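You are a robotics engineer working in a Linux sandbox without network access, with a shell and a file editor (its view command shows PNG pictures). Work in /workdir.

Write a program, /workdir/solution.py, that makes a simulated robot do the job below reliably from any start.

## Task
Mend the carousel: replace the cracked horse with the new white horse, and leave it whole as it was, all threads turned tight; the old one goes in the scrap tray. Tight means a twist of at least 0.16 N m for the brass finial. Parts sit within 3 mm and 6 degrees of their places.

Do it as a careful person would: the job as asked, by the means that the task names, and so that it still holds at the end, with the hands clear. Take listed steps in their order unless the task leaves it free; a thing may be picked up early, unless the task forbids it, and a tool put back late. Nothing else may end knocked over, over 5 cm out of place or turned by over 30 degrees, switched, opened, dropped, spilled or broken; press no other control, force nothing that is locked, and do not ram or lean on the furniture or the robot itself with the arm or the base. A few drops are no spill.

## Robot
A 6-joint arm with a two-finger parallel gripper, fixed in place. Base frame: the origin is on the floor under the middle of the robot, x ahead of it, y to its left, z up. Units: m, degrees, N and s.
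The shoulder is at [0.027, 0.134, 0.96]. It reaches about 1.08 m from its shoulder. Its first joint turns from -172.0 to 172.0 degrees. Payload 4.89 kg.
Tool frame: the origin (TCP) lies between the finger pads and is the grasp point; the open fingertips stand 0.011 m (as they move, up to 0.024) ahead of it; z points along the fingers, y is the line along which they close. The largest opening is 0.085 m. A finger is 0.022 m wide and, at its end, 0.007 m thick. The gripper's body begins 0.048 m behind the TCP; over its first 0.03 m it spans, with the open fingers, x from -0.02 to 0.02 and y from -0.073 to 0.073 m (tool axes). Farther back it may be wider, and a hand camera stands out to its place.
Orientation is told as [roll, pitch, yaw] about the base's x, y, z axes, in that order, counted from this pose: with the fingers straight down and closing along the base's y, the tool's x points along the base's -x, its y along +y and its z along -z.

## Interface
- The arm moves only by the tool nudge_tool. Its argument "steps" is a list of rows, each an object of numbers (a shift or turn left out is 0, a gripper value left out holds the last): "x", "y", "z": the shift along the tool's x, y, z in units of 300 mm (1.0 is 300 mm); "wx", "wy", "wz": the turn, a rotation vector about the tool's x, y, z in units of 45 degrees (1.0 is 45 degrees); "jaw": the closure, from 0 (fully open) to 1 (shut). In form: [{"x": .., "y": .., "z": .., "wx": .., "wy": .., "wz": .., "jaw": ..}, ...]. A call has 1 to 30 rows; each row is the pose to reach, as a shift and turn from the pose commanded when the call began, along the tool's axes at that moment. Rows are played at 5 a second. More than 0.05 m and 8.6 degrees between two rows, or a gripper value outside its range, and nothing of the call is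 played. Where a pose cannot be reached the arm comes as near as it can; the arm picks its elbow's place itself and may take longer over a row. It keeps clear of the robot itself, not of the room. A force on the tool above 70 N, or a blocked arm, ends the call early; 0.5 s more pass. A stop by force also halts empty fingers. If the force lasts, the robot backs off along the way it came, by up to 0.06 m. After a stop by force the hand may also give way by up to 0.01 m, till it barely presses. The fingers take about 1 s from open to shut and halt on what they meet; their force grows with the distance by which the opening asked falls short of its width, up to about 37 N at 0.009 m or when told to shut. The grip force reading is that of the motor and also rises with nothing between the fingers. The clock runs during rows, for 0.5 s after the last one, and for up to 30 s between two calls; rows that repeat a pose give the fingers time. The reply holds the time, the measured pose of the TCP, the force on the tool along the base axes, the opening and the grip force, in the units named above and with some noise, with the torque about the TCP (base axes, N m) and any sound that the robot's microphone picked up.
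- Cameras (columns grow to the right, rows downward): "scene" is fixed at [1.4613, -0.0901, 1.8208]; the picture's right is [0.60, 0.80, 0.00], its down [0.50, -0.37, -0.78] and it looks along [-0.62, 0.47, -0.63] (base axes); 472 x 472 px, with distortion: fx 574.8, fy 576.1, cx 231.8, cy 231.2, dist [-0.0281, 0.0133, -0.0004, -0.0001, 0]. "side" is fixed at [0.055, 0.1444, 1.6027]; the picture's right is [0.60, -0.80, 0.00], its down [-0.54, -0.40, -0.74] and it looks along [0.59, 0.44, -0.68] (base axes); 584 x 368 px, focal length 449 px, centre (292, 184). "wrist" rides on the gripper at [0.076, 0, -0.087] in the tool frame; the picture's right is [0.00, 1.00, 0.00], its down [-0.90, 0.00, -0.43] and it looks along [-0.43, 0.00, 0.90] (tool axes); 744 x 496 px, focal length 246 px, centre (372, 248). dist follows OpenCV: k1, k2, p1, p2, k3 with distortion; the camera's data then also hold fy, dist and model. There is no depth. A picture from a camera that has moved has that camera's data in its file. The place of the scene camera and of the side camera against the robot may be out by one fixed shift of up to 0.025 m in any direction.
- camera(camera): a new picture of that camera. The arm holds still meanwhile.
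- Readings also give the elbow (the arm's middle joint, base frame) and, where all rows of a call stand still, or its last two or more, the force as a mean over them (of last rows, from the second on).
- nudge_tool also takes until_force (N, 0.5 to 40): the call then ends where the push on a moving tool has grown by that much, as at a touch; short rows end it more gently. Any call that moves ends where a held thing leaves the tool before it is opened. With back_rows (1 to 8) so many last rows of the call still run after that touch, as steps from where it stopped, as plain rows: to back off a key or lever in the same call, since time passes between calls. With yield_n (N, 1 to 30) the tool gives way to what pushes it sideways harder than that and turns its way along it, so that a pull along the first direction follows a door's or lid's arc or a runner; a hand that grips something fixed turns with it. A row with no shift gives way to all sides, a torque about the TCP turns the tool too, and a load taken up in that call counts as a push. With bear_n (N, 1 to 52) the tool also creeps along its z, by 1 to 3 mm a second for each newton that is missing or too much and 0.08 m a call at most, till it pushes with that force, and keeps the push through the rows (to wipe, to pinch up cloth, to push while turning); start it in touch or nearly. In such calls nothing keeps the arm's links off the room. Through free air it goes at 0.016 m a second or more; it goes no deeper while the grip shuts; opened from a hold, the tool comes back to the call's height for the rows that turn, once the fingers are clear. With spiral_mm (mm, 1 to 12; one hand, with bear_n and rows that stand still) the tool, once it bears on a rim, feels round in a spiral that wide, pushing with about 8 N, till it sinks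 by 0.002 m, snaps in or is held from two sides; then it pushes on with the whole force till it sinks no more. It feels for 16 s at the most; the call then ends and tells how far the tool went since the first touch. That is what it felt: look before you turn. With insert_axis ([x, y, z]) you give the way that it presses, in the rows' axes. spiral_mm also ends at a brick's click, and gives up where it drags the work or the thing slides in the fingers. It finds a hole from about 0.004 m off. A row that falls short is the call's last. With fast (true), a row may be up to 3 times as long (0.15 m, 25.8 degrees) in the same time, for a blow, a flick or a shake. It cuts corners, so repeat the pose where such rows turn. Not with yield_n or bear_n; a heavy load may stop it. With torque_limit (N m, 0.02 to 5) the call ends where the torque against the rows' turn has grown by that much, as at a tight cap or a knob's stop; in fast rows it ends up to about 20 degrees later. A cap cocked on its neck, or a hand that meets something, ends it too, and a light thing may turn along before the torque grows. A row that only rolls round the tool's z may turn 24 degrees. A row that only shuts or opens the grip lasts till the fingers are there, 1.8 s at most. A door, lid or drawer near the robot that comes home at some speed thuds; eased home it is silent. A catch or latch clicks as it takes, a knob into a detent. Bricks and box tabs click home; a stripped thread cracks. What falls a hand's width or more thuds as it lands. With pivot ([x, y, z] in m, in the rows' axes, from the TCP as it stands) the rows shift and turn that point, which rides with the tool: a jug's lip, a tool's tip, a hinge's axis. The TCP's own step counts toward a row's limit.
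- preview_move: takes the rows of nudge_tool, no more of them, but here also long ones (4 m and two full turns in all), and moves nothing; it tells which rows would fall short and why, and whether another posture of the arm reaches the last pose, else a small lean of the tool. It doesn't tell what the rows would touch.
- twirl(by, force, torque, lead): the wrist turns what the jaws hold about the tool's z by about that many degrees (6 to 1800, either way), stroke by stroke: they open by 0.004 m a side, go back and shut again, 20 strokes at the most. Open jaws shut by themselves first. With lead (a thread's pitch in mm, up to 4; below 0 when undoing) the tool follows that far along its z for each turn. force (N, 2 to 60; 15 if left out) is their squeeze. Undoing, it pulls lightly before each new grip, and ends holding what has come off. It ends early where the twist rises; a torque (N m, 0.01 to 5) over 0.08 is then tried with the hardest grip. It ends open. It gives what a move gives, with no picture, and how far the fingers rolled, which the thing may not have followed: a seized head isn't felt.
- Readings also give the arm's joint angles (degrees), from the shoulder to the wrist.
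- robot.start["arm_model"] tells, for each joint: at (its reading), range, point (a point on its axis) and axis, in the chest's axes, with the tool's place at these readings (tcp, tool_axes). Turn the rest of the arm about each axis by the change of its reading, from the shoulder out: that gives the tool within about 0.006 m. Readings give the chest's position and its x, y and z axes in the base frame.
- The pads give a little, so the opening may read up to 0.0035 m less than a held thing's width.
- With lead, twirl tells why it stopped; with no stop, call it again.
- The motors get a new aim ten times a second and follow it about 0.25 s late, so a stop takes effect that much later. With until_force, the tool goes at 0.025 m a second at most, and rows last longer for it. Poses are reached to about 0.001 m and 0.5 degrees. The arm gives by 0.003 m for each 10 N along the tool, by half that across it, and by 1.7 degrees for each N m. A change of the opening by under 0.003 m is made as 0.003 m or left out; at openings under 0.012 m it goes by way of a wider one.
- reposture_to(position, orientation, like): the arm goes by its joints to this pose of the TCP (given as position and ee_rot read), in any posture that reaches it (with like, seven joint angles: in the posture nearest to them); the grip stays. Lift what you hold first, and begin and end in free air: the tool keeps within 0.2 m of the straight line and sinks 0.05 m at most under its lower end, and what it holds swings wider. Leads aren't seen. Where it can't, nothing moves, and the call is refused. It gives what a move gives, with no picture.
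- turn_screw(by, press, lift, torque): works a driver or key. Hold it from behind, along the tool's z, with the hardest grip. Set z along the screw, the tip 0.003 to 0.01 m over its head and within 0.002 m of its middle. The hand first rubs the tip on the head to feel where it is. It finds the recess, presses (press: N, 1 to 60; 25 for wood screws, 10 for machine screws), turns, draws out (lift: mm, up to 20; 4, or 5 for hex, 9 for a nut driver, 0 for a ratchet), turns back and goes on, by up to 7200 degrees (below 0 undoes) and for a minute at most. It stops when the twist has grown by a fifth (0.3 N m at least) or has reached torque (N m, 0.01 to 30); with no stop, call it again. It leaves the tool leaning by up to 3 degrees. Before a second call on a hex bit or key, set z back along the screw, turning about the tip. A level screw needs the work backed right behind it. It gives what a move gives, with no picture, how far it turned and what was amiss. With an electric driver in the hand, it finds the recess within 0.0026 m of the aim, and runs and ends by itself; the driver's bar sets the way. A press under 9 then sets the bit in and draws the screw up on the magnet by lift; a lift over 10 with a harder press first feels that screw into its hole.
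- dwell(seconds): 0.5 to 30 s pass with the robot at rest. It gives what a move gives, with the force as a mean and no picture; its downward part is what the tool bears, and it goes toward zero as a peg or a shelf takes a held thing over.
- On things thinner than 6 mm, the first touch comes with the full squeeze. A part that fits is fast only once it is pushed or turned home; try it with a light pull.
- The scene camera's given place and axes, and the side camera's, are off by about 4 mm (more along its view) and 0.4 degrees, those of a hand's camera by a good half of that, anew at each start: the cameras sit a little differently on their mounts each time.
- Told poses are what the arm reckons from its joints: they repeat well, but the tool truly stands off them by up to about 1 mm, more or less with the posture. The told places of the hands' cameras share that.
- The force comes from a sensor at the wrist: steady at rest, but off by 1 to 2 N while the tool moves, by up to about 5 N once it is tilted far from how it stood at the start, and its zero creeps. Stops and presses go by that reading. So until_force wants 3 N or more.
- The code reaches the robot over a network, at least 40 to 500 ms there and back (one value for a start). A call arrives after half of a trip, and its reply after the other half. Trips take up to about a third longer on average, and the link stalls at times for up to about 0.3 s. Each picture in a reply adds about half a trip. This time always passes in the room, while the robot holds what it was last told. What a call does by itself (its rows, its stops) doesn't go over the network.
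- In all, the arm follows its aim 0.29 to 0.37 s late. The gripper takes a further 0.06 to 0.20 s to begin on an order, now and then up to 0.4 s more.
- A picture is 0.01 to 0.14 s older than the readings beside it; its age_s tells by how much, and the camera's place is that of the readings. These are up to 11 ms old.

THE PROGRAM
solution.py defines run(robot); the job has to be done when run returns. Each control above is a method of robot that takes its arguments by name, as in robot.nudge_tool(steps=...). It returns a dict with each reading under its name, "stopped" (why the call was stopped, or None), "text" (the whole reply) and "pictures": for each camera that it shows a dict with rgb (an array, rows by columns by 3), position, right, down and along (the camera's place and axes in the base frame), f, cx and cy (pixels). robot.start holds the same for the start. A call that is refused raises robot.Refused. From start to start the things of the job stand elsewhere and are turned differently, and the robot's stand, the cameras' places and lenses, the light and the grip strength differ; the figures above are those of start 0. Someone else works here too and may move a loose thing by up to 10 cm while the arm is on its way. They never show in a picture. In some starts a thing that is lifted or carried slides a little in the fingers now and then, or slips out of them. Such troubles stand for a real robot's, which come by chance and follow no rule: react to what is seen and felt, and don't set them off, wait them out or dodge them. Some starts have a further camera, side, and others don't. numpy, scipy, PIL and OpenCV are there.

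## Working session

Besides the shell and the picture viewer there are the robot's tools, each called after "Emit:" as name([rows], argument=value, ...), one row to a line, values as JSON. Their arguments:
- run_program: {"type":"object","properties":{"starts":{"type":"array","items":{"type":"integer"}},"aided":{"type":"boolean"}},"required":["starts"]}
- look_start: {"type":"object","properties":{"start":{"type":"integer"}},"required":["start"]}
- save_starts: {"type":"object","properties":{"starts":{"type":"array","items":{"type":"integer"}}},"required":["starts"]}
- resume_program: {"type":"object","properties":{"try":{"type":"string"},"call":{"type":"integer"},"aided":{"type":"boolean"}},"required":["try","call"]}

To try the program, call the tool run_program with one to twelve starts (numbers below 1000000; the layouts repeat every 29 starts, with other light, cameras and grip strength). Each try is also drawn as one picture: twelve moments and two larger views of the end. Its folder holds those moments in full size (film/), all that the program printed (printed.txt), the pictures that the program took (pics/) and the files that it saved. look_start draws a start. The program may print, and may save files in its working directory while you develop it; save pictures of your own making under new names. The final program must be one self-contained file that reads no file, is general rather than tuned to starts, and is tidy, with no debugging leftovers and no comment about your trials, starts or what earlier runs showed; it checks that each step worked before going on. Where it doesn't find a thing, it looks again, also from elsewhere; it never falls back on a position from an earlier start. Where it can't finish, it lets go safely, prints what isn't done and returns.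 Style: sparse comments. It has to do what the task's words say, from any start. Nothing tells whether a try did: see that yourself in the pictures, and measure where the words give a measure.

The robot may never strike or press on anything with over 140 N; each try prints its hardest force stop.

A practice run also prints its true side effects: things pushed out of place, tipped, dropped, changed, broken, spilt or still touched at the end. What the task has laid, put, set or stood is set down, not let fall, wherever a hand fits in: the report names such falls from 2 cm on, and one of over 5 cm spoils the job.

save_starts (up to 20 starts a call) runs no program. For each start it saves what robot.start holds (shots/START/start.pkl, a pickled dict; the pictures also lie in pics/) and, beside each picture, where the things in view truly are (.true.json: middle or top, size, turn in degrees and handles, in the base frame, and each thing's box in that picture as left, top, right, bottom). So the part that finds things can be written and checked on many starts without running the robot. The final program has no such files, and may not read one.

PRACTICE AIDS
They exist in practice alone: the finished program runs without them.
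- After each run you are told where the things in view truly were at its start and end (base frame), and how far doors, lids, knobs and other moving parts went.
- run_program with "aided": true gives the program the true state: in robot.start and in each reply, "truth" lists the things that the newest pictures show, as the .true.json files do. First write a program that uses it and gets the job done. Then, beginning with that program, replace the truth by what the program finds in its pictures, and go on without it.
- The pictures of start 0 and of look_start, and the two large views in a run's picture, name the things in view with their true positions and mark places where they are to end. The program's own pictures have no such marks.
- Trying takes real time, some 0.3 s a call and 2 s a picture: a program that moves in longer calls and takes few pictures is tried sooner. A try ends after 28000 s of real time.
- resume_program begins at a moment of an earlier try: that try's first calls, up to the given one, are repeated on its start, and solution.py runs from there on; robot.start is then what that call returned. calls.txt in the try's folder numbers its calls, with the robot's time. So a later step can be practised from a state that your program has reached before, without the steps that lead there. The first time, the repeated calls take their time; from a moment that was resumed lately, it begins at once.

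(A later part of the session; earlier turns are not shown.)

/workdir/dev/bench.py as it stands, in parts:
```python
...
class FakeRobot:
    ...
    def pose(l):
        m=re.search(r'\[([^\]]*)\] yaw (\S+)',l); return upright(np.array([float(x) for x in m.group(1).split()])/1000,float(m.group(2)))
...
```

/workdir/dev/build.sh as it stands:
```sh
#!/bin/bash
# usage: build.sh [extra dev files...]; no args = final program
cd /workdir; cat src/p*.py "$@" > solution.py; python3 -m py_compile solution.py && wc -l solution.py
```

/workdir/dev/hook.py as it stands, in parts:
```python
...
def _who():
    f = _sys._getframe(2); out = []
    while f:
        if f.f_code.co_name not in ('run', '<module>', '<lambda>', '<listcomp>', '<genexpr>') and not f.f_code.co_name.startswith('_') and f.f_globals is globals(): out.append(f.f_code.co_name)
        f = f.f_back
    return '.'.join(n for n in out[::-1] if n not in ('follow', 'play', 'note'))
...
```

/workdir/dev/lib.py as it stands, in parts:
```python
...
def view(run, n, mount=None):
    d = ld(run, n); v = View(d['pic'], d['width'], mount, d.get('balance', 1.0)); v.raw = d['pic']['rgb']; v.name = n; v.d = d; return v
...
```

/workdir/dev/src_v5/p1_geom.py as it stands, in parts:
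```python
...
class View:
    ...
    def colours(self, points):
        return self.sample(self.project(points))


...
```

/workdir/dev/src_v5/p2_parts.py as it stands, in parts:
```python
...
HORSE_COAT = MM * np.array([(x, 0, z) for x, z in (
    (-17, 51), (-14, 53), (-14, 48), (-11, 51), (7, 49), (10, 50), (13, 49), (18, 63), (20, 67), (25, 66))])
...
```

```bash
cd /workdir; cat src/p2_parts.py
```

```text
# ---------------------------------------------------------------- the parts (own frames, z up)

TABLE = 0.800
CANOPY_SEAT, CANOPY_RADIUS, CANOPY_BORE, HEM = 0.134, 0.075, 0.010, 0.0732
HUB_TOP, HUB_WIDTH = 0.055, 0.0293
ROD_TOP, PITCH, THREAD = 0.198, 0.001, 0.0061
FINIAL_WIDTH, FINIAL_GRIP, FINIAL_HEIGHT = 0.025, 0.011, 0.030
RING, DECK, PEG, POLE_WIDTH = 0.050, 0.041, 0.011, 0.004
BLOCK_HALF, BLOCK_TOP, BLOCK_SEAT = 0.0374, 0.016, 0.005
TRAY_HALF, TRAY_TOP, TRAY_FLOOR = 0.085, 0.035, 0.004


def roof_height(radius):
    return np.interp(radius, MM * np.array([22, 30, 40, 55, 70]), MM * np.array([33.8, 28.6, 23.9, 18.0, 13.7]))


def canopy_model(eye):
    if eye[2] < 0.01:
        return underside_model(eye)
    r = np.linspace(0.022, 0.068, 8)[:, None]
    z = roof_height(r)
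    slope = np.gradient(z[:, 0], r[:, 0])[:, None]
    rows = [arc(0.0147, 0.0388, BLUE, half_round(eye, False, 12)),
            arc(0.0147, 0.0534, BLUE, half_round(eye, True, 12))]
    for k in range(12):
        out, cream = heading(30.0 * k), heading(30.0 * k + (90 if k % 2 else -90))
        rows.append(edges(r * out + z * EZ - 0.45 * MM * cream, out + slope * EZ, cream, RED))
        hem = 30.0 * k + np.array([6, 12, 18, 24])
        rows.append(arc(0.0727, 0.0128, (0, -0.3, 1), hem) if k % 2 else arc(0.0732, 0.0128, RED, hem))
    return np.vstack(rows)


def underside_model(eye):
    angles = np.arange(5, 360, 10)
    faces_eye = heading(angles) @ eye > CANOPY_RADIUS
    rows = [arc(0.0748, 0.0, ANY, angles[~faces_eye]), arc(0.0752, 0.0125, ANY, angles[faces_eye]),
            arc(0.003, CANOPY_BORE, DARK, angles[::4])]
    for k in range(12):
        out, cream = heading(30.0 * k), heading(30.0 * k + (-90 if k % 2 else 90))
        rows.append(line(HEM * out + 0.001 * EZ, HEM * out + 0.009 * EZ, cream, RED, 2))
    return np.vstack(rows)


CREAM = np.array([182.0, 171.0, 146.0])
CREAM_STRIPES = 0.05 * heading(45.0 + 60 * np.arange(6)) + roof_height(0.05) * EZ


def base_model(eye):
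    rows = [arc(0.0753, 0.0389, PALE, np.arange(0, 360, 7.5)),
            arc(0.0188, 0.1442, BLUE, half_round(eye, True, 12, 90)),
            post(eye, (0, 0, 0), 0.0025, 0.146, 0.196, WARM, 8)]
    for foot in RING * heading(90.0 * np.arange(4)):
        rows.append(box(eye, foot, 0.0074, 0.0406, 0.0511, WARM, 4))
        rows.append(post(eye, foot, 0.0016, 0.110, 0.140, WARM, 4))
    rows = np.vstack(rows)
    sight = rows[:, :2] - eye[:2]
    share = -(sight @ eye[:2]) / (sight ** 2).sum(1)
    nearest = eye + share[:, None] * (rows[:, :3] - eye)
    behind_column = (share < 0.98) & (np.hypot(*nearest[:, :2].T) < 0.013) & (nearest[:, 2] < 0.146)
    return rows[~behind_column]


def block_model(eye):
    return box(eye, np.zeros(3), BLOCK_HALF, 0.0, BLOCK_TOP, WARM, 12)


def tray_model(eye):
    return box(eye, np.zeros(3), TRAY_HALF, 0.004, TRAY_TOP, WARM, 12)


def outline(eye, limbs, channel):
    """The silhouette of tapered limbs, each given by two balls (x, y, z, radius)."""
    a, b = limbs[:, 0], limbs[:, 1]
    steps = np.linspace(0, 1, 9)[:, None, None]
    balls = (a + steps * (b - a)).reshape(-1, 4)
    middles = (a + steps[1::2] * (b - a)).reshape(-1, 4)
    flank = unit(np.cross(middles[:, :3] - eye, np.tile((b - a)[:, :3], (4, 1))))
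    ends = np.unique(limbs.reshape(-1, 4), axis=0)
    u = unit(np.cross(ends[:, :3] - eye, EX + 0.01))
    v = unit(np.cross(ends[:, :3] - eye, u))
    out = np.vstack([flank, -flank] + [u * np.cos(t) + v * np.sin(t) for t in np.arange(8) * np.pi / 4])
    centres = np.vstack([middles, middles] + [ends] * 8)
    points = centres[:, :3] + centres[:, 3:] * out
    rays, sight = unit(points - eye), balls[:, :3] - eye
    passes = np.sqrt(np.maximum((sight ** 2).sum(1) - (rays @ sight.T) ** 2, 0))
    outer = (passes > balls[:, 3] - 0.12 * MM).all(1)
    return edges(points[outer], np.cross(rays[outer], out[outer]), out[outer], channel)


def limbs_of(strands):
    return MM * np.array([pair for strand in strands for pair in zip(strand, strand[1:])])


HORSE_LIMBS = limbs_of([
    [(-13, 0, 50.9, 8.2), (0.1, 0, 50.5, 7.8), (11, 0, 51.6, 8.4)],
    [(13.5, 0, 54.8, 5.7), (19.4, 0, 67.9, 4.6)],
    [(20.3, 0, 69.9, 4.6), (28.8, 0, 63.2, 2.6)],
    [(-18.7, 0, 55, 2.2), (-26.1, 0, 52.2, 3), (-27.7, 0, 39.5, 1.3)],
    [(7.9, 0, 59.6, 2), (16.5, 0, 73, 2)],
] + [[(x, side * y, z, r) for x, y, z, r in strand] for side in (1, -1) for strand in (
    [(-14.3, 4.6, 45.8, 3.5), (-14.9, 4.5, 35.7, 2.4), (-20, 4.5, 29.9, 1.7)],
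    [(12, 4.5, 46.7, 3.1), (24.3, 4.6, 43.3, 2.2), (22.8, 4.3, 35.1, 1.6)],
    [(18.3, 1.5, 73.3, 0.1), (18.5, 2.6, 77, 0.8)],
)])
HORSE_COAT = MM * np.array([(x, 0, z) for x, z in (
    (-17, 51), (-14, 53), (-14, 48), (-11, 51), (7, 49), (10, 50), (13, 49), (18, 63), (20, 67), (25, 66))])
HORSE_FLESH = np.vstack([balls[:, :3] + 0.5 * balls[:, 3:] * way for way in (EX, EY, EZ, -EX, -EY, -EZ)
                         for balls in np.linspace(HORSE_LIMBS[:4, 0], HORSE_LIMBS[:4, 1], 3)])
HORSE_SADDLE = MM * np.array([(-3, 0, 54), (-1, 0, 53), (-4, 0, 56)])
HORSE_TAIL = MM * np.array([(-24, 0, 53), (-26, 0, 50)])


def horse_model(eye):
    return np.vstack([outline(eye, HORSE_LIMBS, ANY),
                      post(eye, (0, 0, 0), 0.0016, 0.016, 0.034, WARM, 4),
                      post(eye, (0, 0, 0), 0.0016, 0.066, 0.100, WARM, 6),
                      arc(0.0062, 0.0121, WARM, half_round(eye, False, 10, 120))])


def finial_model(eye):
    radius, tip = FINIAL_WIDTH / 2, FINIAL_HEIGHT * EZ
    side = unit(np.cross(EZ, eye))
    spike = np.vstack([line(0.022 * EZ + 0.0062 * out, tip + 0.0005 * out, out + 0.6 * EZ, WARM, 4)
                       for out in (side, -side)] + [edges(tip, side, EZ, WARM)] * 3)
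    sight = spike[:, :3] - eye
    behind = spike[:, :3] + sight * ((FINIAL_GRIP - spike[:, 2]) / sight[:, 2])[:, None]
    rows = [post(eye, (0, 0, 0), radius, 0.0, FINIAL_GRIP, WARM, 3), spike[np.hypot(*behind[:, :2].T) > radius]]
    for z, up in ((0.0, -1), (FINIAL_GRIP, 1)):
        angles = half_round(eye, (eye[2] - z) * up > 0, 14)
        rows.append(arc(radius, z, WARM, angles, heading(angles) + up * EZ))
    return np.vstack(rows)


def rings(*circles):
    return MM * np.vstack([r * heading(np.arange(count) * 360 / count) + z * EZ for r, z, count in circles])


def tagged(points, value):
    return np.c_[points, np.full(len(points), value)]


# Balls (x, y, z, radius) that outline a part.
CANOPY_BALLS = tagged(rings((72, 3, 24), (72, 10.5, 24), (50, 15, 16), (27, 13, 8), (30, 25, 8), (0, 13, 1),
                            (11.7, 52, 8)), 0.003)
FINIAL_BALLS = tagged(rings((10.5, 2, 12), (10.5, 9, 12), (4, 21, 4), (0, 28, 1)), 0.002)
HORSE_BALLS = np.vstack([np.unique(HORSE_LIMBS.reshape(-1, 4), axis=0), (0, 0, 0.005, 0.005), (0, 0, 0.012, 0.006),
                         tagged(MM * np.outer((24, 36, 68, 78, 88, 99), EZ), 0.002)])


def socket_pose(base, index):
    """Where a horse stands when it is in that socket: it faces anticlockwise."""
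    return base @ upright(RING * heading(90.0 * index) + DECK * EZ, 90.0 * index + 90)


# ---------------------------------------------------------------- rough search on level maps

def contrast(rgb, a, b):
    return (rgb[..., a] - rgb[..., b]) / (rgb[..., a] + rgb[..., b] + 12)


def ramp(value, low, high):
    return np.clip((value - low) / (high - low), 0, 1)


class Chart:
    """A square patch of the room, seen from above."""

    def __init__(self, centre, span, cell):
        self.centre, self.cell = centre, cell
        steps = np.arange(-span, span + cell / 2, cell)
        self.xy = np.stack(np.meshgrid(centre[0] + steps, centre[1] + steps), -1)

    def look(self, view, z):
        points = np.dstack([self.xy, np.full(self.xy.shape[:2], z)])
        rgb, seen = view.colours(points)
        return rgb, seen & ((points - view.eye) @ view.axes[2] > 0.02)

    def distance(self, point):
        return np.linalg.norm(self.xy - np.asarray(point)[:2], axis=-1)

    def offsets(self, radius):
        n = int(radius / self.cell) + 1
        return np.meshgrid(*[np.arange(-n, n + 1) * self.cell] * 2)

    def mean(self, values, kernel):
        kernel = np.asarray(kernel, np.float32)
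        return cv2.filter2D(values.astype(np.float32), -1, kernel / np.abs(kernel).sum(),
                            borderType=cv2.BORDER_CONSTANT)

    def peaks(self, score, apart, least, count=3):
        score, found = score.copy(), []
        while len(found) < count and score.max() > least:
            found.append(np.unravel_index(np.argmax(score), score.shape))
            score[self.distance(self.xy[found[-1]]) < apart] = -np.inf
        return found


def stripe_map(chart, view, z):
    """Response to a six-fold red and cream roof; its phase gives the roof's turn."""
    dx, dy = chart.offsets(0.07)
    wave = np.exp(6j * np.arctan2(dy, dx))
    total = 0
    for radius in (0.032, 0.047, 0.062):
        rgb, seen = chart.look(view, z + roof_height(radius))
        red = ramp(contrast(rgb, 0, 1), 0.12, 0.36) * seen
        ring = np.abs(np.hypot(dx, dy) - radius) < 0.007
        total = total + chart.mean(red, ring * wave.real) + 1j * chart.mean(red, ring * wave.imag)
    return total / 3


def bare_table(rgb, seen):
    """How much each cell looks like the blue sideboard top, in the present light."""
    blue = contrast(rgb, 2, 0)
    sample = blue[seen & (blue > 0.12)]
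    tint = np.median(sample) if len(sample) > 50 else 0.3
    return np.where(seen, ramp(blue, 0.35 * tint, 0.65 * tint), 0.4)


def wood(rgb):
    return ramp(contrast(rgb, 0, 2), 0.12, 0.22) * ramp(contrast(rgb, 0, 1), 0.34, 0.28)


def brass(rgb):
    return ramp(contrast(rgb, 1, 2), 0.2, 0.35)


def gold(rgb):
    """Brass in any light, but not wood."""
    red, green, blue = np.moveaxis(rgb, -1, 0)
    return ramp(contrast(rgb, 1, 2), 0.11, 0.21) * ramp((green - blue) / np.maximum(red - blue, 1), 0.48, 0.58)


def cream(rgb):
    return ramp(contrast(rgb, 0, 2), -0.06, 0.0) * ramp(contrast(rgb, 0, 1), 0.16, 0.1) * ramp(rgb[..., 1], 70, 100)


def coat(rgb):
    return ramp(contrast(rgb, 0, 1), 0.16, 0.12) * ramp(np.abs(contrast(rgb, 0, 2) - 0.13), 0.22, 0.16) \
        * ramp(rgb[..., 1], 55, 85)


def grey(rgb):
    tone = contrast(rgb, 2, 0)
    return ramp(tone, 0.17, 0.1) * ramp(tone, -0.25, -0.17) * ramp(rgb[..., 1], 150, 115)


def shape_guesses(chart, view, z, stuff, inner, outer, square=False):
    """Poses on the table of rings or squares made of that stuff, with bare table round them."""
    rgb, seen = chart.look(view, TABLE + z)
    inside, around = np.where(seen, stuff(rgb), 0.2), bare_table(rgb, seen)
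    dx, dy = chart.offsets(1.42 * (outer + 0.016))
    yaws, scores = np.arange(-45, 45, 7.5) if square else np.zeros(1), []
    for c, s, _ in heading(yaws):
        size = np.maximum(abs(c * dx + s * dy), abs(c * dy - s * dx)) if square else np.hypot(dx, dy)
        scores.append(chart.mean(inside, (size >= inner) & (size < outer)) *
                      (0.2 + 0.8 * chart.mean(around, (size > outer) & (size < outer + 0.016))))
    scores = np.array(scores)
    return [upright(at_height(chart.xy[cell], TABLE), yaws[scores[:, cell[0], cell[1]].argmax()])
            for cell in chart.peaks(scores.max(0), outer, 0.25)]


def canopy_guesses(chart, view):
    found = []
    for z in (TABLE + CANOPY_SEAT, TABLE):
        stripes = stripe_map(chart, view, z)
        found += [(abs(stripes[cell]), at_height(chart.xy[cell], z), np.angle(stripes[cell], deg=True) / 6 - 15)
                  for cell in chart.peaks(np.abs(stripes), 0.05, 0.12, 2)]
    return [upright(p, yaw) for _, p, yaw in sorted(found, key=lambda row: -row[0])]


def base_guesses(chart, view):
    yaws = np.arange(-45, 45, 2.0)
    sockets = RING * heading(yaws[:, None] + 90.0 * np.arange(4))[:, :, None] \
        + np.linspace(DECK, DECK + PEG, 3)[:, None] * EZ
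    rings = shape_guesses(chart, view, DECK / 2, cream, 0.06, CANOPY_RADIUS + 0.004)
    return [upright(p, yaws[brass(view.colours(p + sockets)[0]).mean((1, 2)).argmax()])
            for p in [at_height(chart.centre, TABLE)] + [ring.p for ring in rings]]


def finial_guesses(chart, view):
    return shape_guesses(chart, view, FINIAL_GRIP, brass, 0, FINIAL_WIDTH / 2)


def block_guesses(chart, view):
    return shape_guesses(chart, view, BLOCK_TOP, wood, 0.015, BLOCK_HALF, square=True)


def tray_guesses(chart, view):
    return shape_guesses(chart, view, TRAY_TOP, grey, 0.04, TRAY_HALF, square=True)


def horse_likeness(view, pose):
    """How well coat, saddle and tail show where a horse in that pose would have them."""
    body, saddle, tail = (view.colours(pose(p))[0] for p in (HORSE_COAT, HORSE_SADDLE, HORSE_TAIL))
    return coat(body).mean() * (1 + ramp(contrast(saddle, 0, 1), 0.1, 0.3).mean()
                                + ramp(contrast(tail, 0, 2), 0.15, 0.35).mean()) / 3


def tanness(view, pose):
    """The cracked horse has yellowed: this is above 0 for its coat and below 0 for a white one."""
    rgb = view.colours(pose(HORSE_FLESH))[0]
    return float((coat(rgb) * (2 * ramp(contrast(rgb, 0, 2), 0.11, 0.16) - 1)).mean())


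# ---------------------------------------------------------------- search in any attitude
# Marks are points of a part, listed by the stain that the pictures must show there.
# Those tagged 1 show only from above, and those tagged -1 only from below.

def stripe_marks(phase):
    angles = phase + 60.0 * np.arange(6)
    return np.vstack([tagged(r * heading(angles) + roof_height(r) * EZ, 1) for r in (0.03, 0.048, 0.064)]
                     + [tagged(HEM * heading(angles + aside) + 0.005 * EZ, -1) for aside in (21, 30, 39)])


GOLD, COAT, IVORY, SCARLET = range(4)
FINIAL_MARKS = {GOLD: tagged(rings((11.8, 0.7, 12), (11.8, 10.3, 12), (5.5, 20.5, 6), (0, 15, 1), (0, 25, 2),
                                   (0, 28, 3)), 0)}
HORSE_MARKS = {COAT: tagged(np.vstack([HORSE_COAT, MM * np.array([(x, y, z) for y in (4.5, -4.5) for x, z in (
                   (-14.5, 43), (-15, 36), (16, 46), (24, 42))])]), 0),
               GOLD: tagged(MM * np.outer((2, 6, 10, 13, 19, 25, 31, 70, 77, 84, 91, 98), EZ), 0)}
CANOPY_MARKS = {IVORY: np.vstack([stripe_marks(45), tagged(rings((52, 10, 12), (25, 10, 6)), -1)]),
                SCARLET: stripe_marks(15)}


def stained(view, point, grain):
    """Copies of the view that hold the stains, from widely blurred to sharp."""
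    rgb, scale = view.rgb, view.f[0] / np.linalg.norm(point - view.eye)

    def narrow(values):
        return cv2.morphologyEx(np.float32(values), cv2.MORPH_TOPHAT, np.ones((int(0.03 * scale) | 1,) * 2))

    pale = coat(rgb) * ramp(narrow(rgb[..., 0]) / (rgb[..., 0] + 10), 0.08, 0.25)
    stains = np.dstack([narrow(gold(rgb)), pale, cream(rgb), ramp(contrast(rgb, 0, 1), 0.16, 0.28)])
    for blur in (0.007 * grain, 0.003 * grain, 0.0015 * grain, 0.0006):
        blurred = copy(view)
        blurred.rgb = cv2.GaussianBlur(np.float32(stains * view.clear[..., None]), (0, 0), blur * scale)
        yield blurred


def agreement(marks, views, places, attitudes):
    """For each of the poses, how well the marks lie on their stains."""
    score = 1.0
    for stain, rows in marks.items():
        points = places[:, None] + rows[:, :3] @ attitudes.transpose(0, 2, 1)
        shown = [np.where(seen, stains[..., stain], 0.3) for stains, seen in (view.colours(points) for view in views)]
        facing = [np.outer(((view.eye - places) * attitudes[..., 2]).sum(1), rows[:, 3]) >= 0 for view in views]
        score = score * np.average(shown, (0, 2), facing) ** (1 / len(marks))
    return score


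def grounded(height):
    """How likely a part is to stay that high above the floor."""
    return ramp(height, -0.008, -0.002) * (0.7 + 0.3 * ramp(height, 0.005, 0.002))


class Part:
    """A thing with its last known pose; it looks the same after each turn by period degrees."""
    height_slack = 0.0007

    def __init__(self, name, model, guesses=None, period=360.0, least=0.5):
        self.name, self.model, self.guesses = name, model, guesses
        self.period, self.least, self.pose = period, least, None

    def match(self, view, guess, lean=0.0):
        slack = (0.005, 0.005, self.height_slack, lean, 8)
        found = fit(self.model, [view], guess, slack)
        if gap(found.p, guess.p) > 0.003:
            found = fit(self.model, [view], upright(at_height(found.p, guess.p[2]), found.yaw), slack)
        return found if found.support >= self.least else None

    def spot(self, view, centre=None):
        """Looks for the upright part at its last place, then all round. Tells whether it was found."""
        found = None
        if self.pose:
            level = TABLE + CANOPY_SEAT * (self.pose.p[2] > TABLE + CANOPY_SEAT / 2)
            found = self.match(view, upright(at_height(self.pose.p, level), self.pose.yaw))
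        if not found or found.support < 0.7:
            chart = Chart(self.pose.p, 0.24, 0.002) if centre is None else Chart(centre, 0.5, 0.003)
            matches = [found] + [self.match(view, guess) for guess in self.guesses(chart, view)]
            found = max(filter(None, matches), key=lambda pose: pose.support, default=None)
        if found:
            self.adopt(found)
        return bool(found)

    def adopt(self, pose):
        """Takes on the pose, turned to the like-looking one that is nearest to the last."""
        if self.pose:
            change = self.pose.R.T @ pose.R
            turn = bearing((change[0, 0] + change[1, 1], change[1, 0] - change[0, 1]))
            pose.R = pose.R @ turned(EZ, wrap(turn, self.period) - turn)
        self.pose = pose


class Loose(Part):
    """A part that gets carried. Each kind has its width between the fingers, balls, marks and middle,
    the footprint that it needs when set down, and the holds by which it can be picked up after a fall.
    """
    grain, doubt, trust, fallen = 1, 0.0, 0.45, False
    slides, sways, askews = (3, 6, 10, 13), (), (0, 25, -25)

    def resting(self, point, R):
        """The pose in that attitude with its middle over the point, and its lowest spot at that height."""
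        lowest = (self.balls[:, :3] @ R[2] - self.balls[:, 3]).min()
        return Pose(at_height(point - R @ self.middle, point[2] - lowest), R)

    def tipped(self, lean):
        """Its present attitude, tipped up or down to that lean and turned towards x."""
        return turned(EY, lean - self.pose.lean) @ turned(EZ, -self.pose.course) @ self.pose.R

    def squeezed(self, grasp):
        """Its pose in the tool's axes once the fingers have shut."""
        return grasp

    def heights(self, places, attitudes, floor):
        points = places[:, None] + self.balls[:, :3] @ attitudes.transpose(0, 2, 1)
        return (points[..., 2] - self.balls[:, 3] - floor(points)).min(1)

    def evolve(self, stages, seed, leans, floor):
        """Breeds poses round the seed until the marks lie on their stains; half of them rest on the floor."""
        rng = np.random.default_rng(0)
        middles = seed + rng.normal(0, 0.005 * self.grain, (1200, 3))
        turns = Rotation.from_euler('ZYZ', rng.uniform((0, leans[0], 0), (360, leans[1], 360), (1200, 3)), True)
        for step in range(18):
            attitudes, fine = turns.as_matrix(), 0.86 ** step
            heights = self.heights(middles - attitudes @ self.middle, attitudes, floor)
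            middles[1::2, 2] -= heights[1::2]
            heights[1::2] = 0
            places = middles - attitudes @ self.middle
            score = agreement(self.marks, stages[step // 6], places, attitudes) * grounded(heights)
            best = np.argsort(-score)[:int(150 * fine)]
            parents, noise = np.repeat(np.resize(best, 300), 2), rng.normal(0, fine, (600, 6))
            noise[:2 * len(best)] = 0
            middles = middles[parents] + 0.004 * self.grain * noise[:, :3]
            turns = Rotation.from_rotvec(0.3 * noise[:, 3:]) * turns[parents]
        return Pose(places[best[0]], attitudes[best[0]]), score.max()

    def sightings(self, views, near, room, floor):
        """Poses in any attitude that agree with pictures of the point, the best first."""
        wide, *stages = zip(*(stained(view, near, self.grain) for view in views))
        chart, levels = room.chart, TABLE + self.grain * np.arange(0.008, 0.07, 0.012)
        votes = np.array([np.mean([(stains[..., list(self.marks)].prod(2) * seen + 0.001) ** 0.3
                                   for stains, seen in (chart.look(view, z) for view in wide)], 0) for z in levels])
        votes *= room.open() * np.exp(-2 * chart.distance(near))
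        found = []
        for cell, leans in product(chart.peaks(votes.max(0), 0.02 + 0.01 * self.grain, 0.14, 5),
                                   ((0, 55), (55, 100), (80, 115), (115, 180))):
            seed = at_height(chart.xy[cell], levels[votes[:, cell[0], cell[1]].argmax()])
            guess, score = self.evolve(stages, seed, leans, floor)
            if score > 0.35:
                pose = fit(self.model, views, guess, (0.003, 0.003, 0.003, 12, 12), (4, 3, 2, 2, 2))
                pose.support *= score * grounded(self.heights(pose.p[None], pose.R[None], floor)[0])
                found.append(pose)
        return sorted(found, key=lambda pose: -pose.support)

    def in_hand(self, view, guess, pinch):
        """Where the part is seen in the fingers: it may have slid and swayed. Shifts below doubt are ignored."""
        best = fit(self.model, [view], guess, (0.002, 0.002, 0.001, 2, 3))
        for sways, slack in (((0,), 0.001), (self.sways, 0.003)):
            for x, y, drop in product(sways, sways, MM * np.array(self.slides)):
                slid = Pose(pinch, turned((x, y, 0), 1)) @ Pose(guess.p - drop * EZ - pinch, guess.R)
                slid = fit(self.model, [view], slid, (slack, slack, 0.003, 4, 3))
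                if slid.support > best.support + 0.04:
                    best = slid
            if best.support > 0.65:
                break
        if best.support < self.trust:
            return None
        if close(best, guess, self.doubt, 6):
            return guess
        return best if close(best, guess, 0.002, 3) else fit(self.model, [view], best, (0.002, 0.002, 0.003, 4, 3))
```

```bash
cd /workdir; cat src/p3_arm.py src/p4_room.py; cat dev/hook.py; cat dev/lib.py; ls runs/039_start3018 runs/039_start3018/pics | head -60; cat runs/039_start3018/printed.txt
```

```text
# ---------------------------------------------------------------- the arm

SHOULDER = np.array([0.06, 0.0, 0.96])
ARM_SPAN, ARM_SIDE, WRIST_SIDE, WRIST_STEP, HAND_LENGTH = 0.811, 0.134, 0.127, 0.100, 0.242
ARM_NEAR, ROLL_LIMIT, FULL_OPENING = 0.355, 168.0, 0.085
DOWN = np.diag([-1.0, 1.0, -1.0])


class Trouble(Exception):
    """A step did not work out."""


class Lost(Trouble):
    """A part cannot be found or got at."""


def hand(p, yaw, tilt=0.0):
    """A tool pose: the camera looks towards yaw, and the fingers point that way by tilt."""
    return Pose(p, turned(EZ, yaw) @ turned(EY, -tilt) @ DOWN)


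def backed(tool, by):
    return Pose(tool.p - by * tool.R[:, 2], tool.R)


def outward(point):
    return bearing(point - SHOULDER)


def joints(tool):
    """The reach to spare, and the angles of the first and the last joint."""
    wrist = tool.p - HAND_LENGTH * tool.R[:, 2] - SHOULDER
    first = bearing(wrist) - np.degrees(np.arcsin(ARM_SIDE / max(gap(wrist, (0, 0)), ARM_SIDE)))
    across = heading(first + 90)
    out = unit(np.cross(tool.R[:, 2], across))
    reach = ARM_SPAN - np.linalg.norm(wrist - ARM_SIDE * across - WRIST_STEP * out)
    return reach, first, bearing((-out @ tool.R[:, 0], out @ tool.R[:, 1]))


def spare(tool):
    reach, _, last = joints(tool)
    return min(reach, (ROLL_LIMIT - abs(last)) * MM, gap(backed(tool, HAND_LENGTH).p, SHOULDER) - ARM_NEAR)


def eased(tool, margin=0.004):
    """The same pose, leaning outward as far as it takes to reach it."""
    axis = np.cross(heading(outward(tool.p)), EZ)
    for lean in range(0, 46, 2):
        pose = Pose(tool.p, turned(axis, lean) @ tool.R)
        if joints(pose)[0] > margin:
            break
    return pose


def to_state(tool):
    """Place, swing away from the vertical, and the yaw that the last joint can get to."""
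    swing = unit(np.cross(tool.R[:, 2], EZ)) * np.degrees(np.arccos(np.clip(-tool.R[2, 2], -1, 1)))
    yaw = Pose(tool.p, turned(swing, -1) @ tool.R @ DOWN).yaw
    _, first, last = joints(tool)
    return np.r_[tool.p, swing[:2], first - last + wrap(yaw - first + last)]


def from_state(state):
    return Pose(state[:3], turned(np.r_[state[3:5], 0], 1) @ turned(EZ, state[5]) @ DOWN)


def waypoints(poses, pace, swing):
    states, way = [to_state(pose) for pose in poses], []
    for a, b in zip(states, states[1:]):
        count = int(max(np.linalg.norm((b - a)[:3]) / pace, np.linalg.norm((b - a)[3:]) / swing)) + 1
        way += list(np.linspace(a, b, count + 1)[1:])
    return way


class Arm:
    """Rows count from the commanded pose, which is not told: aim estimates it from the readings."""

    def __init__(self, robot):
        self.robot, self.mount, self.balance = robot, np.zeros(6), np.ones(3)
        self.note(robot.start)

    def note(self, reply, aim=None):
        self.reply, self.width = reply, reply['width']
        self.tool = Pose(reply['position'],
                         Rotation.from_euler('xyz', reply['ee_rot'], degrees=True).as_matrix() @ DOWN)
        if aim is None or reply['stopped'] or not close(aim, self.tool, 0.004, 3):
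            self.aim, self.doubt = self.tool, 4.0
        else:
            gain = self.doubt / (1 + self.doubt)
            self.aim, self.doubt = moved(aim, gain * between(aim, self.tool)), gain + 0.1

    def play(self, moves, opening=None, **options):
        """Plays rows of shift (m) and turn (degrees) in the tool's axes. Tells if it was stopped."""
        jaw = {} if opening is None else {'jaw': 1 - opening / FULL_OPENING}
        scale = np.repeat([0.3, 45.0], 3)
        rows = [dict(zip(('x', 'y', 'z', 'wx', 'wy', 'wz'), (move / scale).tolist()), **jaw) for move in moves]
        aim = None if 'bear_n' in options else moved(self.aim, moves[-1])
        self.note(self.robot.nudge_tool(steps=rows, **options), aim)
        return bool(self.reply['stopped'])

    def follow(self, poses, pace, opening=None, **options):
        start, way = to_state(self.aim), waypoints([self.aim, *poses], pace, 7.5)
        while way:
            part = list(takewhile(lambda state: np.linalg.norm((state - start)[3:]) < 160, way[:29]))
            way, start = way[len(part):], part[-1]
            if self.play([between(self.aim, from_state(state)) for state in part + [start]], opening, **options):
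                return True
        return False

    def go(self, *poses, pace=0.04, opening=None):
        goal = eased(poses[-1], -0.002)
        if spare(goal) < -0.004 or not close(goal, poses[-1], 0.001, 7):
            raise Trouble('a pose is out of reach')
        if self.follow([*poses[:-1], goal], pace, opening):
            raise Trouble(self.reply['stopped'])
        if not close(self.tool, goal, 0.008, 6):
            raise Trouble('the arm fell short')

    def settle(self, pose):
        for _ in range(3):
            if not close(self.tool, eased(pose, -0.002), 0.0006, 0.7):
                self.go(pose, pace=0.015)

    def touch(self, pose, force=3.0, pace=0.002):
        """Moves slowly towards the pose. Tells whether something was met on the way."""
        return self.follow([pose], pace, until_force=force)

    def roll(self, degrees, advance=0.0, step=24.0, **options):
        """Turns about the tool's z; clockwise from above is positive. Tells if it was stopped."""
        count = int(abs(degrees) / step) + 1
        shares = np.minimum(np.arange(1, count + 2) / count, 1)
        return self.play(shares[:, None] * (0, 0, advance, 0, 0, degrees), **options)

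    def jaws(self, opening):
        self.play([np.zeros(6)], opening)

    def feel(self, seconds=0.5):
        """The mean force, with the arm at rest."""
        self.note(self.robot.dwell(seconds=seconds), self.aim)
        return np.array(self.reply.get('mean force', self.reply['force']))

    def look(self):
        for _ in range(3):
            self.picture = self.robot.camera(camera='wrist')['pictures']['wrist']
            if np.linalg.norm(self.tool(CAMERA_AT) - self.picture['position']) < 0.001:
                break
            self.feel()
        return View(self.picture, self.width, self.mount, self.balance)


# ---------------------------------------------------------------- the sideboard
# Obstacles are clouds of points, each the top of something that stands on the sideboard.

TALL = 0.27


def disc(point, radius, height):
    r, angle = np.meshgrid(np.linspace(0, radius, int(radius / 0.015) + 2), np.arange(0, 360, 10))
    return at_height(point, TABLE + height) + (r[..., None] * heading(angle)).reshape(-1, 3)


def slab(pose, half, rim, middle):
    steps = np.linspace(-half, half, int(half / 0.005))
    return pose([(x, y, rim if max(abs(x), abs(y)) == half else middle) for x in steps for y in steps])


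def shell(pose, balls):
    ways = np.vstack([np.eye(3), -np.eye(3)])
    return (pose(balls[:, :3])[:, None] + balls[:, None, 3:] * ways).reshape(-1, 3)


def placed(pose, balls):
    return np.c_[pose(balls[:, :3]), balls[:, 3]]


def arm_balls(tool, opening):
    """Balls that enclose the hand, the wrist and the end of the forearm; the first four are the fingertips."""
    half = opening / 2 / MM
    tips = [(x, side * (half + 3), 18, 6) for x in (-6, 6) for side in (-1, 1)]
    links = [(0, side * y, z, r) for side in (-1, 1)
             for y, z, r in ((half + 4, 0, 11), (half + 12, -20, 20), (half / 2 + 30, -60, 32))]
    body = [(0, 0, -95, 45), (78, 0, -99, 30), (-42, 0, -102, 29), (0, 0, -160, 52), (0, 0, -240, 75)]
    across = heading(joints(tool)[1] + 90)
    bend = backed(tool, HAND_LENGTH).p - WRIST_STEP * unit(np.cross(tool.R[:, 2], across))
    end = bend - WRIST_SIDE * across
    forearm = end + np.outer((0.09, 0.18, 0.27), unit(SHOULDER - end) + 0.15 * EZ)
    return np.vstack([placed(tool, MM * np.array(tips + links + body)), tagged([bend, end], 0.075),
                      tagged(forearm, 0.058)])


def tip_height(tool, opening):
    corners = [(x, side * (opening / 2 + 0.007), fingertips(opening)) for x in (-0.011, 0.011) for side in (-1, 1)]
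    return tool(corners)[:, 2].min()


def nearby(balls, obstacles):
    low, high = (balls[:, :3] - balls[:, 3:]).min(0) - 0.03, (balls[:, :2] + balls[:, 3:]).max(0) + 0.03
    return obstacles[(obstacles > low).all(1) & (obstacles[:, :2] < high).all(1)]


def clearance(balls, obstacles):
    apart = balls[:, None, :3] - nearby(balls, obstacles)
    apart[..., 2] = np.maximum(apart[..., 2], 0)
    return (np.linalg.norm(apart, axis=2) - balls[:, 3:]).min(initial=1.0)


def lift_over(balls, obstacles):
    """By how much the balls must go up, or may come down, to just touch the obstacles."""
    apart = nearby(balls - (0, 0, 1, 0), obstacles) - balls[:, None, :3]
    chord = balls[:, 3:] ** 2 - (apart[..., :2] ** 2).sum(2)
    return (apart[..., 2][chord > 0] + np.sqrt(chord[chord > 0])).max(initial=-1.0)


def ease(tool, obstacles, opening):
    """The smallest margin that the arm has in this pose: to its reach, the top and the obstacles."""
    if tool.R[2, 2] > -0.3:
        return -1.0
    balls = arm_balls(tool, opening)
    margin = min(spare(tool), spare(raised(tool, 0.04)), (balls[4:, 2] - balls[4:, 3]).min() - TABLE)
    return min(margin, clearance(balls, obstacles)) if margin > 0 else -1.0


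class Room:
    """What the pictures, taken from above the sideboard, show of its bare top."""

    def __init__(self, views, centre):
        self.chart = Chart(centre, 0.65, 0.005)
        self.blue = np.zeros(self.chart.xy.shape[:2], np.uint8)
        self.known = np.zeros_like(self.blue, bool)
        self.see(*views)
        points = self.chart.xy[self.bare > 0]
        _, size, angle = cv2.minAreaRect(points.astype(np.float32))
        away = outward(at_height(centre, 0))
        self.facing = away + wrap(angle + 90 * (size[0] > size[1]) - away, 180)
        self.depth = self.chart.xy @ heading(self.facing)[:2]
        self.front, self.back = self.depth[self.bare > 0].min(), self.depth[self.bare > 0].max()

    def see(self, *views):
        for view in views:
            self.blue |= bare_table(*self.chart.look(view, TABLE)) > 0.5
        bare = cv2.medianBlur(self.blue, 3)
        _, labels, stats, _ = cv2.connectedComponentsWithStats(cv2.dilate(bare, np.ones((7, 7))))
        if len(stats) < 2:
            raise Trouble('the sideboard is not seen')
        self.bare = bare * (labels == 1 + stats[1:, cv2.CC_STAT_AREA].argmax())

    def explain(self, point, radius):
        """What hides the top round this point is a known thing."""
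        self.known |= self.chart.distance(point) < radius

    def open(self):
        """The cells where a fallen part could lie."""
        near_bare = cv2.dilate(self.bare, np.ones((7, 7))) > 0
        return near_bare | self.known & (self.depth > self.front) & (self.depth < self.back)

    def off_wall(self, tool, balls):
        """The pose, moved out from the wall until the balls clear it."""
        towards = heading(self.facing)
        excess = (balls[:, :3] @ towards + balls[:, 3]).max() - self.back + 0.01
        return Pose(tool.p - max(excess, 0) * towards, tool.R)

    def free(self, obstacles):
        """For each cell, the radius of bare top round it."""
        bare = self.bare * (self.depth > self.front)
        cells = np.round((obstacles[:, :2] - self.chart.xy[0, 0]) / self.chart.cell).astype(int)
        bare[tuple(np.clip(cells, 0, len(bare) - 1).T[::-1])] = 0
        return cv2.distanceTransform(bare, cv2.DIST_L2, 5) * self.chart.cell

    def obstacles(self):
        """The wall, and whatever else hides the top; that is taken to be tall."""
        wall = (self.depth > self.back - 0.008) & (self.depth < self.back + 0.1)
        unknown = (self.depth > self.front + 0.015) & (self.bare == 0) & ~self.known & (self.depth <= self.back)
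        unknown = cv2.morphologyEx(np.uint8(unknown), cv2.MORPH_OPEN, np.ones((3, 3)))
        tops = np.dstack([self.chart.xy, TABLE + np.where(wall, 2.0, TALL * unknown)])[::2, ::2]
        return tops[tops[..., 2] > TABLE]


# ======== dev hook
import pickle as _pickle, sys as _sys, time as _time
def _ps(p): return '%s yaw %.1f lean %.1f sup %.2f' % (np.round(p.p * 1000, 1), p.yaw, p.lean, getattr(p, 'support', -1))
_n = [0]; _truth = [None]; _calls = [0]
def _who():
    f = _sys._getframe(2); out = []
    while f:
        if f.f_code.co_name not in ('run', '<module>', '<lambda>', '<listcomp>', '<genexpr>') and not f.f_code.co_name.startswith('_') and f.f_globals is globals(): out.append(f.f_code.co_name)
        f = f.f_back
    return '.'.join(n for n in out[::-1] if n not in ('follow', 'play', 'note'))
_note = Arm.note
def _note2(self, reply, aim=None):
    _note(self, reply, aim)
    r = reply
    if 'pictures' not in r or not r['pictures']:
        extra = [l for l in r['text'].split('\n') if not any(l.startswith(k) for k in ('time', 'position', 'ee_rot', 'force', 'mean force', 'torque', 'width', 'grasp_force', 'joint', 'elbow', 'chest', 'stopped'))]
        print('  #%d %.1f %s %s %s F%s T%.2f w%.4f g%.0f q6 %.0f %s %s' % (_calls[0], r['time'], _who(), r['position'], r['ee_rot'], r.get('mean force', r['force']), r['torque'][2], r['width'], r['grasp_force'], r['joint angles'][-1], (r['stopped'] or '').split(';')[0].replace('the force on the tool changed by as much as was asked', 'TOUCH'), extra or ''))
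    _calls[0] += 1
Arm.note = _note2
_look = Arm.look
def _look2(self):
    if not hasattr(self, '_cam'):
        self._cam = self.robot.camera
        def cam(**k):
            r = self._cam(**k); _calls[0] += 1; _truth[0] = r.get('truth'); return r
        self.robot.camera = cam
    v = _look(self); r = self.reply; v.name = 'v%02d' % _n[0]; _n[0] += 1
    pic = dict(self.picture)
    _pickle.dump(dict(pic=pic, truth=_truth[0], p=self.tool.p, R=self.tool.R, width=self.width, mount=self.mount.copy(), balance=self.balance.copy(), who=_who()), open(v.name + '.pkl', 'wb'))
    print('LOOK', v.name, '#%d' % (_calls[0] - 1), r['time'], _who(), r['position'], r['ee_rot'])
    return v
Arm.look = _look2
_KEY = {'canopy': 'striped canopy', 'carousel': 'carousel base', 'finial': 'brass finial', 'block': 'wooden block', 'tray': 'scrap tray', 'cracked horse': 'cracked horse', 'new horse': 'white horse'}
def _true(name, p):
    c = [t for t in _truth[0] or [] if t['name'] == _KEY[name]]
    if not c or p is None: return ''
    t = min(c, key=lambda t: gap(t.get('centre', t.get('top')), p.p))
    return ' TRUE %s yaw %s tilt %s z %s' % (t.get('centre', t.get('top')), t.get('yaw'), t.get('tilt'), t.get('foot_top_z'))
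_spot = Part.spot
def _spot2(self, view, *a, **k):
    ok = _spot(self, view, *a, **k)
    print('SPOT', self.name, getattr(view, 'name', ''), _ps(self.pose) if ok else 'NOT FOUND', _true(self.name, self.pose)); return ok
Part.spot = _spot2
_inh = Loose.in_hand
def _inh2(self, view, guess, pinch):
    p = _inh(self, view, guess, pinch)
    print('HAND', self.name, _ps(p) if p else 'UNSEEN ' + _ps(guess), 'moved', np.round((p.p - guess.p) * 1000, 1) if p else None, _true(self.name, p or guess)); return p
Loose.in_hand = _inh2
_match = Part.match
def _match2(self, view, guess, *a, **k):
    p = _match(self, view, guess, *a, **k)
    if ('horse' in self.name or 'regrip' in _who()) and p: print('MATCH', self.name, _ps(p), 'guess', _ps(guess), _true(self.name, guess))
    return p
Part.match = _match2
_survey = Job.survey
def _survey2(self):
    _survey(self)
    print('MOUNT', np.round(self.arm.mount[:3] * 1000, 2), np.round(np.degrees(self.arm.mount[3:]), 2), _ps(self.canopy.pose), 'facing', round(self.room.facing, 1), 'front', round(self.room.front, 3), 'back', round(self.room.back, 3))
Job.survey = _survey2
_job = [None]; _init = Job.__init__
def _init2(self, robot):
    _init(self, robot); _job[0] = self
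Job.__init__ = _init2
_sightings = Loose.sightings
def _sightings2(self, views, near, room, floor):
    r = _sightings(self, views, near, room, floor)
    c = (0, 0, 0.015 if 'finial' in self.name else 0.0275 if 'canopy' in self.name else 0.0505)
    print('SIGHTINGS', self.name, [v.name for v in views], 'near', np.round(near * 1000), ' | '.join('%.2f %s lean %.0f course %.0f' % (p.support, np.round(p(c) * 1000), p.lean, p.course) for p in r[:2]), _true(self.name, Pose(r[0](c)) if r else Pose(near))); return r
Loose.sightings = _sightings2
_lay = Bench.lay
def _lay2(self, goal):
    print('LAY', self.held.name, _ps(goal), 'course %.0f' % goal.course); _lay(self, goal)
Bench.lay = _lay2
_run = run
def run(robot):
    t0 = _time.process_time()
    try:
        _run(robot)
    finally:
        print('CPU %.0f' % (_time.process_time() - t0)); print(' ' * 2600 + '.')
import pickle, glob, json, sys, os
_src = ''.join(open(f).read() for f in sorted(glob.glob('/workdir/src/p*.py')))
exec(compile(_src, 'solution', 'exec'))
from dev.mont import mont
def ld(run, n): return pickle.load(open(f'/workdir/runs/{run}/{n}.pkl', 'rb'))
def view(run, n, mount=None):
    d = ld(run, n); v = View(d['pic'], d['width'], mount, d.get('balance', 1.0)); v.raw = d['pic']['rgb']; v.name = n; v.d = d; return v
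def draw(v, model, pose, s=3, size=None, reach=2, flip=True):
    rows = model(pose.inv()(v.eye)); P, tgt, nrm, ok, vis = find_edges(v, rows, pose, reach)
    uv = v.project(P); miss = np.abs(((tgt - uv) * nrm).sum(1))
    c = (uv.min(0) + uv.max(0)) / 2; h = size / 2 if size else (uv.max(0) - uv.min(0)).max() / 2 + 10
    if not size: s = 240 / h
    M = np.array([[s, 0, -(c[0] - h) * s], [0, s, -(c[1] - h) * s]])
    im = cv2.warpAffine(np.ascontiguousarray(v.raw[..., ::-1]), M, (int(2 * h * s),) * 2, flags=cv2.INTER_CUBIC)
    for p, o, m, vi in zip(uv, ok, miss, vis):
        q = M @ np.r_[p, 1]; cv2.circle(im, (int(q[0] * 8), int(q[1] * 8)), 12, (0, 255, 0) if o and m < 0.9 else (0, 0, 255) if vi else (255, 255, 0), -1, cv2.LINE_AA, 3)
    if flip: im = np.ascontiguousarray(im[::-1, ::-1])
    cv2.putText(im, v.name, (4, 18), 0, 0.6, (0, 255, 255), 2); return im
def ps(p): return '%s yaw %.2f lean %.2f sup %.2f' % (np.round(p.p * 1000, 2), p.yaw, p.lean, getattr(p, 'support', -1))
def views(run, mount=None):
    out = []
    for f in sorted(glob.glob(f'/workdir/runs/{run}/v*.pkl')):
        n = os.path.basename(f)[:-4]; d = ld(run, n); v = view(run, n, d['mount'] if mount is None else mount); out.append(v)
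    return out
def tru(v, name):
    return [t for t in v.d['truth'] or [] if t['name'] == name]
runs/039_start3018:
calls.txt
film
film.png
pics
printed.txt
solution.py

runs/039_start3018/pics:
000_scene.json
000_scene.png
000_side.json
000_side.png
000_wrist.json
000_wrist.png
002_wrist.json
002_wrist.png
005_wrist.json
005_wrist.png
008_wrist.json
008_wrist.png
011_wrist.json
011_wrist.png
014_wrist.json
014_wrist.png
016_wrist.json
016_wrist.png
024_wrist.json
024_wrist.png
032_wrist.json
032_wrist.png
038_wrist.json
038_wrist.png
044_wrist.json
044_wrist.png
051_wrist.json
051_wrist.png
057_wrist.json
057_wrist.png
066_wrist.json
066_wrist.png
072_wrist.json
072_wrist.png
079_wrist.json
079_wrist.png
085_wrist.json
085_wrist.png
087_wrist.json
087_wrist.png
093_wrist.json
093_wrist.png
096_wrist.json
096_wrist.png
098_wrist.json
098_wrist.png
108_wrist.json
108_wrist.png
110_wrist.json
110_wrist.png
116_wrist.json
Could not fit the new horse: the new horse is not found.
Could not fit the new horse: the new horse is not found.
Not done: fit the new horse; put the canopy back; screw the finial tight.
```

```bash
cd /workdir; cat >> dev/hook.py <<'EOF'
_hl = horse_likeness
def horse_likeness(view, pose):
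    r = _hl(view, pose)
    if 'take_new' in _who2() or 'in_socket' in _who2():
        print('LIKE', getattr(view, 'name', ''), 'yaw %.0f' % pose.yaw, '%.2f' % r, 'coat rgb', np.round(np.median(view.colours(pose(HORSE_COAT))[0], 0)))
    return r
def _who2():
    return _who()
EOF
dev/build.sh dev/hook.py
```

```text
2043 solution.py
```

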